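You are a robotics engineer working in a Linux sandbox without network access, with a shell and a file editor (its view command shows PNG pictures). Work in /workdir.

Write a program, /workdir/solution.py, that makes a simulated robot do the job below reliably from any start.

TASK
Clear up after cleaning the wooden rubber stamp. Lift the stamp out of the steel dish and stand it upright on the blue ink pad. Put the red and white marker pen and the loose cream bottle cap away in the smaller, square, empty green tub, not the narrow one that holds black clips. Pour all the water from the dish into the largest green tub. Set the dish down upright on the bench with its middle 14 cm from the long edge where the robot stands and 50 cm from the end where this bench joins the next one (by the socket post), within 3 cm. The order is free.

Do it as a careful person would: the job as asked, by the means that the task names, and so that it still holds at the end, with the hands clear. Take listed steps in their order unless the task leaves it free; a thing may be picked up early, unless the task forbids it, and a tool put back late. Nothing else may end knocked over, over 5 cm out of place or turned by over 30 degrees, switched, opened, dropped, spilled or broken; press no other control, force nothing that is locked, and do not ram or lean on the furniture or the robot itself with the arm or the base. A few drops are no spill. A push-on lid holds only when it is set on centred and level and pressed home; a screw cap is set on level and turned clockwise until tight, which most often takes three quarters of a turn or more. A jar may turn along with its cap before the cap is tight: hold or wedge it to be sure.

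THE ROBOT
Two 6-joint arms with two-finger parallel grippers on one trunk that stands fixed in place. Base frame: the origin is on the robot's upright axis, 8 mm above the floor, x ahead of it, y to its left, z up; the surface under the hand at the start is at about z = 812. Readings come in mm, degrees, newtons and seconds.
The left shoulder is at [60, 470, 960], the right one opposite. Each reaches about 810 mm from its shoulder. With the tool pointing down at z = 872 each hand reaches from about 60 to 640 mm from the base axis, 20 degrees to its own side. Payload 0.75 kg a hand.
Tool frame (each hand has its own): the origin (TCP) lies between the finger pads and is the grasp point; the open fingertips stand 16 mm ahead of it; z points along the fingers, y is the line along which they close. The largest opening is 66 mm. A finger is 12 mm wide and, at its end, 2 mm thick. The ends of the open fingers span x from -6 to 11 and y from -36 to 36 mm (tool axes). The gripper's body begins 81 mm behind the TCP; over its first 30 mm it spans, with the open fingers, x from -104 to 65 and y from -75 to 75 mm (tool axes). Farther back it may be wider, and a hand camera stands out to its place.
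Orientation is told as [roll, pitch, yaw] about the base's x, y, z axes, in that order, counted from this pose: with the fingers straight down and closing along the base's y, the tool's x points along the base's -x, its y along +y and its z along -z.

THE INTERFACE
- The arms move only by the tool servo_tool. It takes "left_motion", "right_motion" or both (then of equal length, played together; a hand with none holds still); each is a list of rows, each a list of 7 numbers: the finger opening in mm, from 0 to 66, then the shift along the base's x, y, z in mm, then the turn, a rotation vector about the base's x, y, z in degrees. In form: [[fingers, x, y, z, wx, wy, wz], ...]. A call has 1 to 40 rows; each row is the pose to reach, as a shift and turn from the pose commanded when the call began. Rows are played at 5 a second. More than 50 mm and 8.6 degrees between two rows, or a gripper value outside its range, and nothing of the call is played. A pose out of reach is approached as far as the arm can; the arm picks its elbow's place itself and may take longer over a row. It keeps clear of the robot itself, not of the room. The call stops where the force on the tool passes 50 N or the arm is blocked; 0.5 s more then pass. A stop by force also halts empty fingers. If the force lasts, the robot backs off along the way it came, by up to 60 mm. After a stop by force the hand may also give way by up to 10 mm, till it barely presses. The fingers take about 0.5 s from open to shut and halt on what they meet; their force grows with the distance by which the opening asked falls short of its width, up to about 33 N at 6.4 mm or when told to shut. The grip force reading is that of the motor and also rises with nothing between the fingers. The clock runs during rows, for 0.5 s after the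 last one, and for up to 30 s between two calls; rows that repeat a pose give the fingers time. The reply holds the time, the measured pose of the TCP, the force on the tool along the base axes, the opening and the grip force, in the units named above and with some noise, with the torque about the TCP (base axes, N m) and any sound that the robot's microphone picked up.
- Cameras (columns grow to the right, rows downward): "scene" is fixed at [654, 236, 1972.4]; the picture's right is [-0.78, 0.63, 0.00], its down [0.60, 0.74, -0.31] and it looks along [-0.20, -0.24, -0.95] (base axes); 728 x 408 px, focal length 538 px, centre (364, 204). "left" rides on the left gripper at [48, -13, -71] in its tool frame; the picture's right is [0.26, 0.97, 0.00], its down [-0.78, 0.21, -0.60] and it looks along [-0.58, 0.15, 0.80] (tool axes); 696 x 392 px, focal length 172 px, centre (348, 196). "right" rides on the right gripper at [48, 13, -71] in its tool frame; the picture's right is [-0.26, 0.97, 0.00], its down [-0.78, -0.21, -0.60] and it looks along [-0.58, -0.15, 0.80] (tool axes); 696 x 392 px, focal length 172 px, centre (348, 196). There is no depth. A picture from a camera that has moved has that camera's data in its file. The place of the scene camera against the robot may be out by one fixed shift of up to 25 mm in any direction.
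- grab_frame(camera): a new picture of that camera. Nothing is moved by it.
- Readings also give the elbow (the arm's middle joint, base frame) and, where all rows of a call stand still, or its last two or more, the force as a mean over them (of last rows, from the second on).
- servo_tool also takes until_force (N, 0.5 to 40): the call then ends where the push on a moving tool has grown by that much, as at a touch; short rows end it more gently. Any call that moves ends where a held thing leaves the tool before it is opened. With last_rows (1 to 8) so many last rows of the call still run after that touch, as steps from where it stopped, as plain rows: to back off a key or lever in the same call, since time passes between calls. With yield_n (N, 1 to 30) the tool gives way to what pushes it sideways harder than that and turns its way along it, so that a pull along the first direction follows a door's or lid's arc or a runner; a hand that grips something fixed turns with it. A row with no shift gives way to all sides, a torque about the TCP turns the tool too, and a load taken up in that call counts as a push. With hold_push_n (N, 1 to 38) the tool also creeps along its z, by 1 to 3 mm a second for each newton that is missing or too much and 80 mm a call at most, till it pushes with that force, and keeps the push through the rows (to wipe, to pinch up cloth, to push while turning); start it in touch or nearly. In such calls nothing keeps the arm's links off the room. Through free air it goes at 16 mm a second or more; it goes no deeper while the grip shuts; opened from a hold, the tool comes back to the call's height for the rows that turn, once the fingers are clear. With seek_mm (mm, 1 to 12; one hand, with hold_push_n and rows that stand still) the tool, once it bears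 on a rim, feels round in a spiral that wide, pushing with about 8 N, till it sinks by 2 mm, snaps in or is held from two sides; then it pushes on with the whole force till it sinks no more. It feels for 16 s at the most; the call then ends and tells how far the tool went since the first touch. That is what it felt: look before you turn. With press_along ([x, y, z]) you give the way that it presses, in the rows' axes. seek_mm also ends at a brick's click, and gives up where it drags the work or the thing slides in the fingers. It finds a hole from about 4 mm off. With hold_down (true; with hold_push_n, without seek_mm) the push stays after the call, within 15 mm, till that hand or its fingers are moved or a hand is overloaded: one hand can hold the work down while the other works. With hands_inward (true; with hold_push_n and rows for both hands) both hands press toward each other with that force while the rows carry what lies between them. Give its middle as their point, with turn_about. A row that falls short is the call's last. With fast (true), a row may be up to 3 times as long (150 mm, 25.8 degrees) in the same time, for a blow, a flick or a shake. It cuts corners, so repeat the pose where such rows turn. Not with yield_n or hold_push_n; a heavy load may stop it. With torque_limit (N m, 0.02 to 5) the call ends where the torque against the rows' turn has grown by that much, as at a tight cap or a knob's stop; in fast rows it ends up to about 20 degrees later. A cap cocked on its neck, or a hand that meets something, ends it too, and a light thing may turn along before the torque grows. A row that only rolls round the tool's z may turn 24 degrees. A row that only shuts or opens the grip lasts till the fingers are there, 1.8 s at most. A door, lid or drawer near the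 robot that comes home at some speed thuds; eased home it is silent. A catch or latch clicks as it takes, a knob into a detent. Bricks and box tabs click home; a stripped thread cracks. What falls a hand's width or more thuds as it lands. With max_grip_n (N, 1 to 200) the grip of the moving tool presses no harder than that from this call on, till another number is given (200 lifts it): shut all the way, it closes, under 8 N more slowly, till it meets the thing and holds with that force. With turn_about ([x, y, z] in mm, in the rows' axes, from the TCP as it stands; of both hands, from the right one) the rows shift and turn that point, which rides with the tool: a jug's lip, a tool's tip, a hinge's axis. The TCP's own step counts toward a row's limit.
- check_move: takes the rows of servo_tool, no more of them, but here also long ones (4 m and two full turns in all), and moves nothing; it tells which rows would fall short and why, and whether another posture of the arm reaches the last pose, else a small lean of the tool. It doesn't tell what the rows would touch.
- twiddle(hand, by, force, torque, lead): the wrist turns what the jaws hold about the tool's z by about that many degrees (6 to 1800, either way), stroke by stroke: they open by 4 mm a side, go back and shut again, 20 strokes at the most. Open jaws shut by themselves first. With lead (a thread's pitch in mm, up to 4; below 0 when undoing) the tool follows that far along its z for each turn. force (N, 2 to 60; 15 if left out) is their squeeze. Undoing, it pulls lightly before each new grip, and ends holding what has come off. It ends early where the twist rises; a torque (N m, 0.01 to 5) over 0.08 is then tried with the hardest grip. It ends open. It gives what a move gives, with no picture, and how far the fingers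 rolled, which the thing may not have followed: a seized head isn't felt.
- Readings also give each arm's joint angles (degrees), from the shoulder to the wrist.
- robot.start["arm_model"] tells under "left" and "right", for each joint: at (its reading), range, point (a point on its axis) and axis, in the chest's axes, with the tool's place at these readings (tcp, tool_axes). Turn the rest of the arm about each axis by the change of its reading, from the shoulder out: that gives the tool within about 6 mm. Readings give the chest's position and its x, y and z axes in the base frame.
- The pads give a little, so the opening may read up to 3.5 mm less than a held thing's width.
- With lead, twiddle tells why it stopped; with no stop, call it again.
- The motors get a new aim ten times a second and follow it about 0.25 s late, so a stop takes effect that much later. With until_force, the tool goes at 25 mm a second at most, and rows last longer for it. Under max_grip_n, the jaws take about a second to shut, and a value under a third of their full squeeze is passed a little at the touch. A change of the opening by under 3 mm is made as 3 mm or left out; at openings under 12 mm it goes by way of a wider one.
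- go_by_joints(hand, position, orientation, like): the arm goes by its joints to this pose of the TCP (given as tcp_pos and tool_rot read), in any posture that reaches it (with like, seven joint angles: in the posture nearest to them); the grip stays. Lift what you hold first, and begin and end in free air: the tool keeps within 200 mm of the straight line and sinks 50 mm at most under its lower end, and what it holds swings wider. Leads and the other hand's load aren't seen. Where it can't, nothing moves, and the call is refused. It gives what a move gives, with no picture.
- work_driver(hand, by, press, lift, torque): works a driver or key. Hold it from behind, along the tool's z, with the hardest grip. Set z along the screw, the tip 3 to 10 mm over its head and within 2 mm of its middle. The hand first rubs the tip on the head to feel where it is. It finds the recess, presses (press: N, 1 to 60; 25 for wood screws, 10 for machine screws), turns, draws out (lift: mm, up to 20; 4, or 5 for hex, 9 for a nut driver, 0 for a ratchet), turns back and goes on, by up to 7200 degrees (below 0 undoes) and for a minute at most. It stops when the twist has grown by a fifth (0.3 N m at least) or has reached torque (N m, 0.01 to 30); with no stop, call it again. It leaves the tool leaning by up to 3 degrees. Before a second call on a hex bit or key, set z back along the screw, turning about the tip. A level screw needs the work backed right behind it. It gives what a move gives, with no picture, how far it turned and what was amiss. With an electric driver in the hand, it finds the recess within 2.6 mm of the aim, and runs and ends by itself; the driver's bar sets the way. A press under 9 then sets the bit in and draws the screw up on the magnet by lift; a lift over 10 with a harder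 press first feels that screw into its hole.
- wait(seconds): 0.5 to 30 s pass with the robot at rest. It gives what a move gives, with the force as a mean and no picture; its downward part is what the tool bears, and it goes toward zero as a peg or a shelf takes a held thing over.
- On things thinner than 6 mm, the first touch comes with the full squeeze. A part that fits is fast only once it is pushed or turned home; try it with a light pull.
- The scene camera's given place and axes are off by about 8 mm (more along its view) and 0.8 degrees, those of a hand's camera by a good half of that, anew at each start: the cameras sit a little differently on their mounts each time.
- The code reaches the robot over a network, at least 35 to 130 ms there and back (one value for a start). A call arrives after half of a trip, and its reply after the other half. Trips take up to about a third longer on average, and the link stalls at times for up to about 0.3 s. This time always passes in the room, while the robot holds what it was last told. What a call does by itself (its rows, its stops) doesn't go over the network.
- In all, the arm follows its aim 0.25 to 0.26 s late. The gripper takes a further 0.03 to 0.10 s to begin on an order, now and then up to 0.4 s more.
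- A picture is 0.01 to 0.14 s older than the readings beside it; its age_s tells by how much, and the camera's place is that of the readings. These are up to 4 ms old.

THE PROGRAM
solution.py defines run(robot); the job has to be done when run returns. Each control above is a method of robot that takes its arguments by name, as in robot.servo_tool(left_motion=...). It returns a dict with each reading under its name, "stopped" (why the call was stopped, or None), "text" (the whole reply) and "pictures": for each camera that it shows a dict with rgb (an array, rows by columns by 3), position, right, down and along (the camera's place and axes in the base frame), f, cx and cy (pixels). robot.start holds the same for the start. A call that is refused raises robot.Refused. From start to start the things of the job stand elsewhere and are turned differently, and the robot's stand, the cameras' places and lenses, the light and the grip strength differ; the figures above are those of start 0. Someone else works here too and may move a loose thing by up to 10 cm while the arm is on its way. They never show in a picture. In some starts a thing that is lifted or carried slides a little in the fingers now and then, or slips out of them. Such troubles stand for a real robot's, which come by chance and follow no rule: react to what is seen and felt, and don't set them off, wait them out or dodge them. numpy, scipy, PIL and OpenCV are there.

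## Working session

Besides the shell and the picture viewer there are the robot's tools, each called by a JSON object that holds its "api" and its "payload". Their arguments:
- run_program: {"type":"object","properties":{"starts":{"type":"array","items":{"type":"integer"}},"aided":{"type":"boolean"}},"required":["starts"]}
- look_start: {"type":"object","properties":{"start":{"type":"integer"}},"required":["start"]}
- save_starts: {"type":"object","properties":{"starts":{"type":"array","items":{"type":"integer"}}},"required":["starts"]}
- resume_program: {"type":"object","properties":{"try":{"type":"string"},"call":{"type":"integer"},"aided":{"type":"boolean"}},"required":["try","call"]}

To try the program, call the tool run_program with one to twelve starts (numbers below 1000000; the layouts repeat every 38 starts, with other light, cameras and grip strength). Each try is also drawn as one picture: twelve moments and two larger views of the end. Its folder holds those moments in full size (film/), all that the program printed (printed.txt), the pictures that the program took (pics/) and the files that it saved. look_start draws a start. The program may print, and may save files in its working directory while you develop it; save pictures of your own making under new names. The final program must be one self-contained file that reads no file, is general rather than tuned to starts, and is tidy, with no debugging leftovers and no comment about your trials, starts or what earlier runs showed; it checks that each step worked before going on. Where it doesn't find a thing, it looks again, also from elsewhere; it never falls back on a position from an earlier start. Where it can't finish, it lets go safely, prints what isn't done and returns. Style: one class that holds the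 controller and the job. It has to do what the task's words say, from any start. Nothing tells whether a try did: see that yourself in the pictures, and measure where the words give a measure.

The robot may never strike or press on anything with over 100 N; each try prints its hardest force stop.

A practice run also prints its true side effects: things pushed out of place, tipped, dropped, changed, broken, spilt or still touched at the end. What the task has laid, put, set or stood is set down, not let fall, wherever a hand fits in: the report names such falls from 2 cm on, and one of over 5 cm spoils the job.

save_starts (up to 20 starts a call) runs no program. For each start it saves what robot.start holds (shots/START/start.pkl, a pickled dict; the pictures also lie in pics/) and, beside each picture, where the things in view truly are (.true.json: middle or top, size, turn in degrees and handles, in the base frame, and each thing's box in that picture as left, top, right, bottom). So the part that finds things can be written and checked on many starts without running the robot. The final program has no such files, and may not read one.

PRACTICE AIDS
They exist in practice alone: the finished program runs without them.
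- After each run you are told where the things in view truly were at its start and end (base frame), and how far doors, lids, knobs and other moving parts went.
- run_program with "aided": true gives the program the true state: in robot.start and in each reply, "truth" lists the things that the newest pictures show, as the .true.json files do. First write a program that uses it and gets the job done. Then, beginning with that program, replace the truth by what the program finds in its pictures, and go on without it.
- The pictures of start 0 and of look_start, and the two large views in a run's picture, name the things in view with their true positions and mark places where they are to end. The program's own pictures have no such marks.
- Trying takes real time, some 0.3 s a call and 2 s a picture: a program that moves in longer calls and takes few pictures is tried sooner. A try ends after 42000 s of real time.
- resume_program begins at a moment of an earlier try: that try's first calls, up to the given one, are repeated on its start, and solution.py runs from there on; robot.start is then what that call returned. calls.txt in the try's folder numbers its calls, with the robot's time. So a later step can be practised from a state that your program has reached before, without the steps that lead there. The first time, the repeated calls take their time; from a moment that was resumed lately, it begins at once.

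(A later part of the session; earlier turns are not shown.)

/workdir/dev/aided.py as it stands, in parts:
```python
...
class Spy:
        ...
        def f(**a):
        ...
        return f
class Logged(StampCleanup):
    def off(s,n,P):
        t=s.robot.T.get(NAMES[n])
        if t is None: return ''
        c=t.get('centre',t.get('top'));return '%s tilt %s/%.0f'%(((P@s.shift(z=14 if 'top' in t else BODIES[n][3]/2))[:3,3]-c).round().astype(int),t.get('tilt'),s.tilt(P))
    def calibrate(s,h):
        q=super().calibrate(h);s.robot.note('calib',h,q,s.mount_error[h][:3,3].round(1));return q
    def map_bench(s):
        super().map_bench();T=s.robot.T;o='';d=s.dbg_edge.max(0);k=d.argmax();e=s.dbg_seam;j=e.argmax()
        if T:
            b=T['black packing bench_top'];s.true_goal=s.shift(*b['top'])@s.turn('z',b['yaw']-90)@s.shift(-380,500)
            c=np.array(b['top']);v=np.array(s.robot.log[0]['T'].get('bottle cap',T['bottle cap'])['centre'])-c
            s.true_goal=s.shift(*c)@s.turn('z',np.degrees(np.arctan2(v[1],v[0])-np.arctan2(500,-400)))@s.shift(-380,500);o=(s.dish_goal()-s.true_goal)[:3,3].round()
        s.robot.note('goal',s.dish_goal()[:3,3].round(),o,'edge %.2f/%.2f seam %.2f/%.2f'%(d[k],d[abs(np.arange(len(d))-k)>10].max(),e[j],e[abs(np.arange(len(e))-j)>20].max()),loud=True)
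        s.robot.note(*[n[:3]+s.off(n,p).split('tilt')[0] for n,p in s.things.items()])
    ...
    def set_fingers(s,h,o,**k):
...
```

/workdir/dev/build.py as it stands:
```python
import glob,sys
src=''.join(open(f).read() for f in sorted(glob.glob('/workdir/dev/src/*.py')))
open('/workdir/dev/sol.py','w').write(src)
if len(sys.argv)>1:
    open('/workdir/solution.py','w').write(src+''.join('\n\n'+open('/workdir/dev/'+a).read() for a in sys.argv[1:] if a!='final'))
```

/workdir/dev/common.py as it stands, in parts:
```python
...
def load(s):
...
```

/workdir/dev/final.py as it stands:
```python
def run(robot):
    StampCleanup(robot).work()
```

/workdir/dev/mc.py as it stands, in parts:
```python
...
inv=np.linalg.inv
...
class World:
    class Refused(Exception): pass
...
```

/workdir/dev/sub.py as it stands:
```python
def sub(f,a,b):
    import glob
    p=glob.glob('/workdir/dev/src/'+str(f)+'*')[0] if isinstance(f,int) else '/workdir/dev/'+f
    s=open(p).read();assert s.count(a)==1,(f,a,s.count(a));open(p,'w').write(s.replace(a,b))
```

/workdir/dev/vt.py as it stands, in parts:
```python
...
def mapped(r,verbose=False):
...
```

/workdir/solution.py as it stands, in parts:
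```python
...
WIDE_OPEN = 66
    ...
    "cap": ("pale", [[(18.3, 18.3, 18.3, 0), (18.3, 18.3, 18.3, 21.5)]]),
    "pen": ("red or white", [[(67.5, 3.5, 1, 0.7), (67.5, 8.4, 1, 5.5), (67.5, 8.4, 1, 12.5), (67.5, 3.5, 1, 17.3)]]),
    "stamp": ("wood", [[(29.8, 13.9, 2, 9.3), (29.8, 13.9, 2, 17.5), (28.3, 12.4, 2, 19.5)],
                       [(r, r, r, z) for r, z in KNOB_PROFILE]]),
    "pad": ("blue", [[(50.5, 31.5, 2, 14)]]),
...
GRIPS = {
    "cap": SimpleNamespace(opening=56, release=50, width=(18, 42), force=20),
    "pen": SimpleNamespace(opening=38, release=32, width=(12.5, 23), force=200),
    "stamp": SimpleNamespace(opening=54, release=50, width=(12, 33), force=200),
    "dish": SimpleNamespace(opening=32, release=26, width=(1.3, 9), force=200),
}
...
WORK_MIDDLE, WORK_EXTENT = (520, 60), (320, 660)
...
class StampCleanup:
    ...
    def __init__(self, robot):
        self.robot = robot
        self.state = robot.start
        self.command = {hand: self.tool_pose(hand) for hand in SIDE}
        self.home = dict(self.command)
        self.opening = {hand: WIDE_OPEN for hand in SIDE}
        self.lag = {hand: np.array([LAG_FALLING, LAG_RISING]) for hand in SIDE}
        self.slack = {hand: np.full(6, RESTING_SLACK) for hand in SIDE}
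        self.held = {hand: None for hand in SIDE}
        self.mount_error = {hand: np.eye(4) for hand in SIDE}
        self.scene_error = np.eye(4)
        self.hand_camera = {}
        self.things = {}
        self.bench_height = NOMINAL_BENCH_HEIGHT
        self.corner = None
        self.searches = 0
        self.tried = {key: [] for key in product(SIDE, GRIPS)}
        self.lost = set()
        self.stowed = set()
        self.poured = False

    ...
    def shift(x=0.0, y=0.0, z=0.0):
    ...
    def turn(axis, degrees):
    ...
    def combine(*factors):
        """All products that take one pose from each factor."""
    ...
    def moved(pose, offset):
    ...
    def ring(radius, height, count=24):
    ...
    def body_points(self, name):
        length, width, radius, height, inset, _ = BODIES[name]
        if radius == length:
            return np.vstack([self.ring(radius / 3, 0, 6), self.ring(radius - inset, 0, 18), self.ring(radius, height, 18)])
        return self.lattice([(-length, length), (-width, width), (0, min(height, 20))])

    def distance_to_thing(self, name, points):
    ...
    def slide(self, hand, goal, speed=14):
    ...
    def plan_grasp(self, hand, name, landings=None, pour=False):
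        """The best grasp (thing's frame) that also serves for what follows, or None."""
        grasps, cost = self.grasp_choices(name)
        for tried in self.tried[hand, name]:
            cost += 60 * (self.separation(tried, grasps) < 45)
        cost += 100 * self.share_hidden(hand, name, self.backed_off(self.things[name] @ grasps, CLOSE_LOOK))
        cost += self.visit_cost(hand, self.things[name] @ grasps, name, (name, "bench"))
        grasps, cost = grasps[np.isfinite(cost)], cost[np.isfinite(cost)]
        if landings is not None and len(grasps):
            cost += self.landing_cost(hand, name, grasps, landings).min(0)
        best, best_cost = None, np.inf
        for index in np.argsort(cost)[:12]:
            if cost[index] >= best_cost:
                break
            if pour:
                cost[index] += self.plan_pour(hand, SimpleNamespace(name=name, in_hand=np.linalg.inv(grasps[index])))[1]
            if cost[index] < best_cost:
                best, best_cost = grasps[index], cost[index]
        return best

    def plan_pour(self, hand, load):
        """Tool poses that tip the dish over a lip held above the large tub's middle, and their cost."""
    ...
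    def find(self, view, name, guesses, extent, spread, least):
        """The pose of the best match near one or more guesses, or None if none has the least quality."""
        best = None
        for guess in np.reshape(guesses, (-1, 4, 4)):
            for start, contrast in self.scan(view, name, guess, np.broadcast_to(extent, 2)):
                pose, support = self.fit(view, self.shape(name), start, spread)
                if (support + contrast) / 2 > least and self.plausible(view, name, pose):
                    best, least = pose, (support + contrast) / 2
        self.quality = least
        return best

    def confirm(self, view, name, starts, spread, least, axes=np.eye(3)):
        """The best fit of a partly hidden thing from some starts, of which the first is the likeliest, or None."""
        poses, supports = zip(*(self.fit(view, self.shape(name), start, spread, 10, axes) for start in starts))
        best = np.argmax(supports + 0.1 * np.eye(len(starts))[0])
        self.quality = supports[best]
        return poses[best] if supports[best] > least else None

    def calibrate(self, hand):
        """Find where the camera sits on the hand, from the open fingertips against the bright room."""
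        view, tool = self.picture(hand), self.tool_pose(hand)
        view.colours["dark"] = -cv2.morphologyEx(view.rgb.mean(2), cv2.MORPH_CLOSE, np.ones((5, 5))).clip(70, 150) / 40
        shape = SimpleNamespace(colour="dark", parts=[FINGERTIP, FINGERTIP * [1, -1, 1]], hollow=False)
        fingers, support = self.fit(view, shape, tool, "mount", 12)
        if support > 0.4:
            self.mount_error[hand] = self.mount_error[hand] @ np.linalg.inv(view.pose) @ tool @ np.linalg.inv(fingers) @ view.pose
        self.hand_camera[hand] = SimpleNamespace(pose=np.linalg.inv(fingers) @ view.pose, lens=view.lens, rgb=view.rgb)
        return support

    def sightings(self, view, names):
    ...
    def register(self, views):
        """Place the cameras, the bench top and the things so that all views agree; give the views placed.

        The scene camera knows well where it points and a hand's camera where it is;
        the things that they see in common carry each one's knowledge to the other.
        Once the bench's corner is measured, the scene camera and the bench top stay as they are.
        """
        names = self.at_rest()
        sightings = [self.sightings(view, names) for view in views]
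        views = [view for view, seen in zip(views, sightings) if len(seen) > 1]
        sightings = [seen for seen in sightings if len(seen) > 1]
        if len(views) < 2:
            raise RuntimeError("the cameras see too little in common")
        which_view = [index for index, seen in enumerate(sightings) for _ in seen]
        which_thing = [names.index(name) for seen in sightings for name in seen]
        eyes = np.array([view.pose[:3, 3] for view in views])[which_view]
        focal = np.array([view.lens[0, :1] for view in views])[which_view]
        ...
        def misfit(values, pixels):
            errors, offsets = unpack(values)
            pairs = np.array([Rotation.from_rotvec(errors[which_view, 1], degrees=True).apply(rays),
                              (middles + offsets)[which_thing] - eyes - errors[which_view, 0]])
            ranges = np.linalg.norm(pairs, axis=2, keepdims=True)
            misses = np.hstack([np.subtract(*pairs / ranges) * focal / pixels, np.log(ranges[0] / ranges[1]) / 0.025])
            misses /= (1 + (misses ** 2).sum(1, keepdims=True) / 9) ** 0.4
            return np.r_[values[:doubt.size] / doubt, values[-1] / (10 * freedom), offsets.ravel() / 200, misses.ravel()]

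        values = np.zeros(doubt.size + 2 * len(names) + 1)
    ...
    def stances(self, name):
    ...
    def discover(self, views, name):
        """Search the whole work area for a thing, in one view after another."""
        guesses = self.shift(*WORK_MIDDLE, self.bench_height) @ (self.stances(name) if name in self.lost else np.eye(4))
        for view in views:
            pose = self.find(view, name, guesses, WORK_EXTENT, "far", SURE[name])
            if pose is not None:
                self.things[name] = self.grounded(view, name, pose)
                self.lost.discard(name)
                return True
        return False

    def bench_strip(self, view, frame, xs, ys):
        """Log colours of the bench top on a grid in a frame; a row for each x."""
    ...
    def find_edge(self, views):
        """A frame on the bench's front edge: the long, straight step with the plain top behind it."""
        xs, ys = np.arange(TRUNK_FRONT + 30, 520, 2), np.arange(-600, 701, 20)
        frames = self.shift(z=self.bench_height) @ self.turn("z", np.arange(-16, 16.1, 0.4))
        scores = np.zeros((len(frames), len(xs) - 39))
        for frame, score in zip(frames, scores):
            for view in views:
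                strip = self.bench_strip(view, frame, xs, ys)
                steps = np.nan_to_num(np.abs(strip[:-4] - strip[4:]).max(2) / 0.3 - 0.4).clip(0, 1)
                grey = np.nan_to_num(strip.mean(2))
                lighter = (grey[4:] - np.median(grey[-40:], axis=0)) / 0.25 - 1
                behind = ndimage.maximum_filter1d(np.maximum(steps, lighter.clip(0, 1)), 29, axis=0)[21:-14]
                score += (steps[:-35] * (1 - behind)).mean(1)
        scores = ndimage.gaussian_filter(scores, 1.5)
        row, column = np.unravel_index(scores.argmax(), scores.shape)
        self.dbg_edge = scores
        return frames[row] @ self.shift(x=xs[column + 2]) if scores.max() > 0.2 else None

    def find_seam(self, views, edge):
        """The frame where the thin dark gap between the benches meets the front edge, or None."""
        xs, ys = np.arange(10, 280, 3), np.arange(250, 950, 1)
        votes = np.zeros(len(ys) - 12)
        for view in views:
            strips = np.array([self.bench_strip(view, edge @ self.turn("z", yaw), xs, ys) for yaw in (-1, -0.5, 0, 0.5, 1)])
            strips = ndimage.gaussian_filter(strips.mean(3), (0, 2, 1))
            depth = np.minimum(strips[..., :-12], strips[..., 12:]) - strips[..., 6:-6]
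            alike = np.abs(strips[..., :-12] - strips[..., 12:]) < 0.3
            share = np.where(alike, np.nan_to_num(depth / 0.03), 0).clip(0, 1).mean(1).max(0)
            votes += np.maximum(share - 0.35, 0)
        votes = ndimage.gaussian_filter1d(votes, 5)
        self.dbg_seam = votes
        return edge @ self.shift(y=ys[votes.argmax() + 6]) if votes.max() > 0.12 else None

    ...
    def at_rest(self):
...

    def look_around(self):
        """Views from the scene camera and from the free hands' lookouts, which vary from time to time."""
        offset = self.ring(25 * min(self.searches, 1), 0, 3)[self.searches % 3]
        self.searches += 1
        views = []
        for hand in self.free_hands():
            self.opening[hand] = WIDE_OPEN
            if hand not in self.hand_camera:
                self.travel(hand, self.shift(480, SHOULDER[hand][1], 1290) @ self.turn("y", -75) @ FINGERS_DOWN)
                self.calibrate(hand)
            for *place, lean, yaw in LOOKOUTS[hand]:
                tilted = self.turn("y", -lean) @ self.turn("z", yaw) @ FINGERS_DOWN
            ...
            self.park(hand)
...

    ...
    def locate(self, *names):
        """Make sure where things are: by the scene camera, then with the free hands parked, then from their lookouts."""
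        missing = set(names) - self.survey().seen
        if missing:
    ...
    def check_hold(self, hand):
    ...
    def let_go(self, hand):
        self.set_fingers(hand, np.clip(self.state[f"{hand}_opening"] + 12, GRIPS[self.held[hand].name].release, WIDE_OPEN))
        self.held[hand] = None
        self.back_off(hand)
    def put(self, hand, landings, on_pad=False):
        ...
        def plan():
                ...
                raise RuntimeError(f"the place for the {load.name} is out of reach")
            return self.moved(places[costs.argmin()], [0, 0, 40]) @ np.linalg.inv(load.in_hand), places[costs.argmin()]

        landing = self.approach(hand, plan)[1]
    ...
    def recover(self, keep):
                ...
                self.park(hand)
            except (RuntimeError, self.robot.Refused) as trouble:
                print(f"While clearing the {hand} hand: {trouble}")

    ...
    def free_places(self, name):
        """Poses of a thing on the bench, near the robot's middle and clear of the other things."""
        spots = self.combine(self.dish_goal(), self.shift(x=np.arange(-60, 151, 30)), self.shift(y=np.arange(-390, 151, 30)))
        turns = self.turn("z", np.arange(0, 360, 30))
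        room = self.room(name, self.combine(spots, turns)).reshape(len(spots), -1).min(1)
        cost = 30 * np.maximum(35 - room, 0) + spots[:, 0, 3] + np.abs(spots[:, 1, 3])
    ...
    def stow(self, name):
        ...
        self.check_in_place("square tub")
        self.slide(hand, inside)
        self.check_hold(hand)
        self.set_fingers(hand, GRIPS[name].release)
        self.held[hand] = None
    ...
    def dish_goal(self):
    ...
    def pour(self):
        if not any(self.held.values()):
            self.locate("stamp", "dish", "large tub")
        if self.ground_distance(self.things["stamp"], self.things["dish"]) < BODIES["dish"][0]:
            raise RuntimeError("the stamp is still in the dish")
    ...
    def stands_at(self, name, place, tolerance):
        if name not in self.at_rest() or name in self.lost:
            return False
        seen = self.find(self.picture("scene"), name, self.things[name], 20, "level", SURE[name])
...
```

```bash
cd /workdir/dev; cat > /tmp/tidy.py <<'EOF'
from sub import sub
sub(1,'''            return np.vstack([self.ring(radius / 3, 0, 6), self.ring(radius - inset, 0, 18), self.ring(radius, height, 18)])
''','''            return np.vstack([self.ring(radius / 3, 0, 6), self.ring(radius - inset, 0, 18),
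                              self.ring(radius, height, 18)])
''')
sub(0,'''    "pen": ("red or white", [[(67.5, 3.5, 1, 0.7), (67.5, 8.4, 1, 5.5), (67.5, 8.4, 1, 12.5), (67.5, 3.5, 1, 17.3)]]),
''','''    "pen": ("red or white", [[(67.5, 3.5, 1, 0.7), (67.5, 8.4, 1, 5.5),
                              (67.5, 8.4, 1, 12.5), (67.5, 3.5, 1, 17.3)]]),
''')
sub(0,'''        self.state = robot.start
''','''        self.troubles = (RuntimeError, ValueError, robot.Refused)
        self.state = robot.start
''')
sub(3,'''                cost[index] += self.plan_pour(hand, SimpleNamespace(name=name, in_hand=np.linalg.inv(grasps[index])))[1]
''','''                load = SimpleNamespace(name=name, in_hand=np.linalg.inv(grasps[index]))
                cost[index] += self.plan_pour(hand, load)[1]
''')
sub(4,'''        self.quality = least
''','')
sub(4,'''        self.quality = supports[best]
''','')
sub(4,'''        self.dbg_edge = scores
''','')
sub(4,'''        self.dbg_seam = votes
''','')
sub(4,'''        view.colours["dark"] = -cv2.morphologyEx(view.rgb.mean(2), cv2.MORPH_CLOSE, np.ones((5, 5))).clip(70, 150) / 40
''','''        grey = cv2.morphologyEx(view.rgb.mean(2), cv2.MORPH_CLOSE, np.ones((5, 5)))
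        view.colours["dark"] = -grey.clip(70, 150) / 40
''')
sub(4,'''        if support > 0.4:
            self.mount_error[hand] = self.mount_error[hand] @ np.linalg.inv(view.pose) @ tool @ np.linalg.inv(fingers) @ view.pose
        self.hand_camera[hand] = SimpleNamespace(pose=np.linalg.inv(fingers) @ view.pose, lens=view.lens, rgb=view.rgb)
        return support
''','''        mount = np.linalg.inv(fingers if support > 0.4 else tool) @ view.pose
        self.mount_error[hand] = self.mount_error[hand] @ np.linalg.inv(view.pose) @ tool @ mount
        self.hand_camera[hand] = SimpleNamespace(pose=mount, lens=view.lens, rgb=view.rgb)
''')
sub(4,'''        names = self.at_rest()
''','''        names = self.mapped()
''')
sub(4,'''            return np.r_[values[:doubt.size] / doubt, values[-1] / (10 * freedom), offsets.ravel() / 200, misses.ravel()]
''','''            priors = np.r_[values[:doubt.size] / doubt, values[-1] / (10 * freedom), offsets.ravel() / 200]
            return np.r_[priors, misses.ravel()]
''')
sub(4,'''        guesses = self.shift(*WORK_MIDDLE, self.bench_height) @ (self.stances(name) if name in self.lost else np.eye(4))
''','''        stances = self.stances(name) if name in self.lost else np.eye(4)
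        guesses = self.shift(*WORK_MIDDLE, self.bench_height) @ stances
''')
sub(4,'''        votes = np.zeros(len(ys) - 12)
        for view in views:
            strips = np.array([self.bench_strip(view, edge @ self.turn("z", yaw), xs, ys) for yaw in (-1, -0.5, 0, 0.5, 1)])
''','''        frames = edge @ self.turn("z", np.linspace(-1, 1, 5))
        votes = np.zeros(len(ys) - 12)
        for view in views:
            strips = np.array([self.bench_strip(view, frame, xs, ys) for frame in frames])
''')
sub(5,'''    def look_around(self):
''','''    def mapped(self):
        return [name for name in self.at_rest() if name not in self.lost]

    def look_around(self):
''')
sub(5,'''        """Make sure where things are: by the scene camera, then with the free hands parked, then from their lookouts."""
''','''        """Make sure where things are: by the scene camera, then with the hands parked, then from their lookouts."""
''')
sub(6,'''        self.set_fingers(hand, np.clip(self.state[f"{hand}_opening"] + 12, GRIPS[self.held[hand].name].release, WIDE_OPEN))
''','''        least = GRIPS[self.held[hand].name].release
        self.set_fingers(hand, np.clip(self.state[f"{hand}_opening"] + 12, least, WIDE_OPEN))
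''')
sub(6,'''            return self.moved(places[costs.argmin()], [0, 0, 40]) @ np.linalg.inv(load.in_hand), places[costs.argmin()]
''','''            place = places[costs.argmin()]
            return self.moved(place, [0, 0, 40]) @ np.linalg.inv(load.in_hand), place
''')
sub(6,'''        spots = self.combine(self.dish_goal(), self.shift(x=np.arange(-60, 151, 30)), self.shift(y=np.arange(-390, 151, 30)))
''','''        spots = self.combine(self.dish_goal(), self.shift(x=np.arange(-60, 151, 30)),
                             self.shift(y=np.arange(-390, 151, 30)))
''')
sub(6,'''            except (RuntimeError, self.robot.Refused) as trouble:
                print(f"While clearing''','''            except self.troubles as trouble:
                print(f"While clearing''')
sub(6,'''            except (RuntimeError, self.robot.Refused) as trouble:
                print(f"While trying''','''            except self.troubles as trouble:
                print(f"While trying''')
sub(6,'''        if not any(self.held.values()):
            self.locate("stamp", "dish", "large tub")
        if self''','''        needed = {"stamp", "dish", "large tub"}
        self.locate(*(needed - set(self.things)) | (needed & self.lost))
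        if self''')
sub(6,'''        if name not in self.at_rest() or name in self.lost:
''','''        if name not in self.mapped():
''')
sub(6,'''        self.slide(hand, inside)
        self.check_hold(hand)
''','''        self.slide(hand, inside)
''')
# logging build keeps its own quality numbers
s=open('aided.py').read()
s=s.replace("class Logged(StampCleanup):\n","class Logged(StampCleanup):\n    quality=0\n")
s=s.replace(";d=s.dbg_edge.max(0);k=d.argmax();e=s.dbg_seam;j=e.argmax()","")
s=s.replace(""",'edge %.2f/%.2f seam %.2f/%.2f'%(d[k],d[abs(np.arange(len(d))-k)>10].max(),e[j],e[abs(np.arange(len(e))-j)>20].max())""","")
open('aided.py','w').write(s)
EOF
PYTHONPATH=. python3 /tmp/tidy.py && python3 build.py final.py && awk 'length>118{print FILENAME":"FNR": "length}' src/*.py
python3 - <<'EOF'
import ast,re
s=open('/workdir/solution.py').read();t=ast.parse(s)
names=[]
for n in t.body:
    if isinstance(n,ast.Assign):
        for g in n.targets: names+=[x.id for x in ast.walk(g) if isinstance(x,ast.Name)]
    if isinstance(n,(ast.Import,ast.ImportFrom)): names+=[a.asname or a.name for a in n.names]
    if isinstance(n,ast.ClassDef): names+=[f.name for f in n.body if isinstance(f,ast.FunctionDef)]
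print('unused',[n for n in names if len(re.findall(r'\b'+n+r'\b',s))<2])
EOF
(timeout 500 python3 mc.py plain 0 38 > /tmp/p.txt &  timeout 500 python3 mc.py move 100 138 > /tmp/m.txt; wait); grep -c ' ok ' /tmp/p.txt /tmp/m.txt; grep -hv ' ok ' /tmp/p.txt /tmp/m.txt | cut -c1-300; grep -h "\['.*: " /tmp/p.txt | cut -c1-250
```

```text
unused ['__init__']
/tmp/p.txt:0
/tmp/m.txt:0Traceback (most recent call last):
Traceback (most recent call last):
  File "/workdir/dev/mc.py", line 119, in <module>
    for seed in range(int(sys.argv[2]),int(sys.argv[3])): one(seed,sys.argv[1])
                                                          ~~~^^^^^^^^^^^^^^^^^^
  File "/workdir/dev/mc.py", line 119, in <module>
    for seed in range(int(sys.argv[2]),int(sys.argv[3])): one(seed,sys.argv[1])
                                                          ~~~^^^^^^^^^^^^^^^^^^
  File "/workdir/dev/mc.py", line 107, in one
    w=World(seed,mode);J=Sim(w);buf=io.StringIO();t0=time.time()
  File "/workdir/dev/mc.py", line 107, in one
    w=World(seed,mode);J=Sim(w);buf=io.StringIO();t0=time.time()
  File "/workdir/dev/mc.py", line 11, in __init__
    s.rng=r=np.random.default_rng(seed);s.W=W=setup(seed%38);s.start=dict(W.state);s.st=dict(W.state);s.st['text']='';s.ev=[];s.n=0
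                                              ~~~~~^^^^^^^^^
  File "/workdir/dev/mc.py", line 11, in __init__
    s.rng=r=np.random.default_rng(seed);s.W=W=setup(seed%38);s.start=dict(W.state);s.st=dict(W.state);s.st['text']='';s.ev=[];s.n=0
                                              ~~~~~^^^^^^^^^
  File "/workdir/dev/plantest.py", line 6, in setup
    J=mk(s);T=truth(s)
  File "/workdir/dev/plantest.py", line 6, in setup
    J=mk(s);T=truth(s)
  File "/workdir/dev/vt.py", line 10, in mk
    J=StampCleanup(Fake(load(s)))
  File "/workdir/dev/vt.py", line 10, in mk
    J=StampCleanup(Fake(load(s)))
  File "/workdir/dev/sol.py", line 119, in __init__
    self.troubles = (RuntimeError, ValueError, robot.Refused)
                                               ^^^^^^^^^^^^^
  File "/workdir/dev/sol.py", line 119, in __init__
    self.troubles = (RuntimeError, ValueError, robot.Refused)
                                               ^^^^^^^^^^^^^
AttributeError: 'Fake' object has no attribute 'Refused'
AttributeError: 'Fake' object has no attribute 'Refused'
```

```bash
cd /workdir/dev; grep -n "class Fake" -A4 vt.py; grep -n "def pour" -A8 src/6job.py; grep -n "def locate" -A14 src/5track.py; tail -5 ../solution.py
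```

```text
6:class Fake:
7-    def __init__(s,start): s.start=start;s.pic=None
8-    def grab_frame(s,camera): return dict(pictures={camera:s.pic})
9-def mk(s=0):
10-    J=StampCleanup(Fake(load(s)))
229:    def pour(self):
230-        needed = {"stamp", "dish", "large tub"}
231-        self.locate(*(needed - set(self.things)) | (needed & self.lost))
232-        if self.ground_distance(self.things["stamp"], self.things["dish"]) < BODIES["dish"][0]:
233-            raise RuntimeError("the stamp is still in the dish")
234-        hand = self.fetch("dish", self.things["large tub"], self.dish_places, True)
235-        load = self.held[hand]
236-        path = self.approach(hand, lambda: self.plan_pour(hand, load)[0])
237-        self.check_in_place("large tub")
66:    def locate(self, *names):
67-        """Make sure where things are: by the scene camera, then with the hands parked, then from their lookouts."""
68-        missing = set(names) - self.survey().seen
69-        if missing:
70-            for hand in self.free_hands():
71-                self.park(hand)
72-            missing -= self.survey().seen
73-        self.lost |= missing
74-        views = self.register(self.look_around()) if missing else []
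75-        for name in missing:
76-            if not self.discover(views, name):
77-                raise RuntimeError(f"the {name} is not found")
78-
79-    def check_in_place(self, name):
80-        known = self.things[name]
        print("Not done:", "; ".join(undone))


def run(robot):
    StampCleanup(robot).work()
```

```bash
cd /workdir/dev; PYTHONPATH=. python3 - <<'EOF'
from sub import sub
sub('vt.py','class Fake:\n','class Fake:\n    class Refused(Exception): pass\n')
sub(6,'''        needed = {"stamp", "dish", "large tub"}
        self.locate(*(needed - set(self.things)) | (needed & self.lost))
''','''        unknown = [name for name in ("stamp", "dish") if name not in self.things or name in self.lost]
        self.locate("large tub", *unknown)
''')
EOF
python3 build.py final.py
(timeout 500 python3 mc.py plain 0 38 > /tmp/p.txt &  timeout 500 python3 mc.py move 100 138 > /tmp/m.txt; wait); grep -c ' ok ' /tmp/p.txt /tmp/m.txt; grep -hv ' ok ' /tmp/p.txt /tmp/m.txt | cut -c1-300; grep -h "\['.*: " /tmp/p.txt | cut -c1-250
```

```text
/tmp/p.txt:38
/tmp/m.txt:38
```

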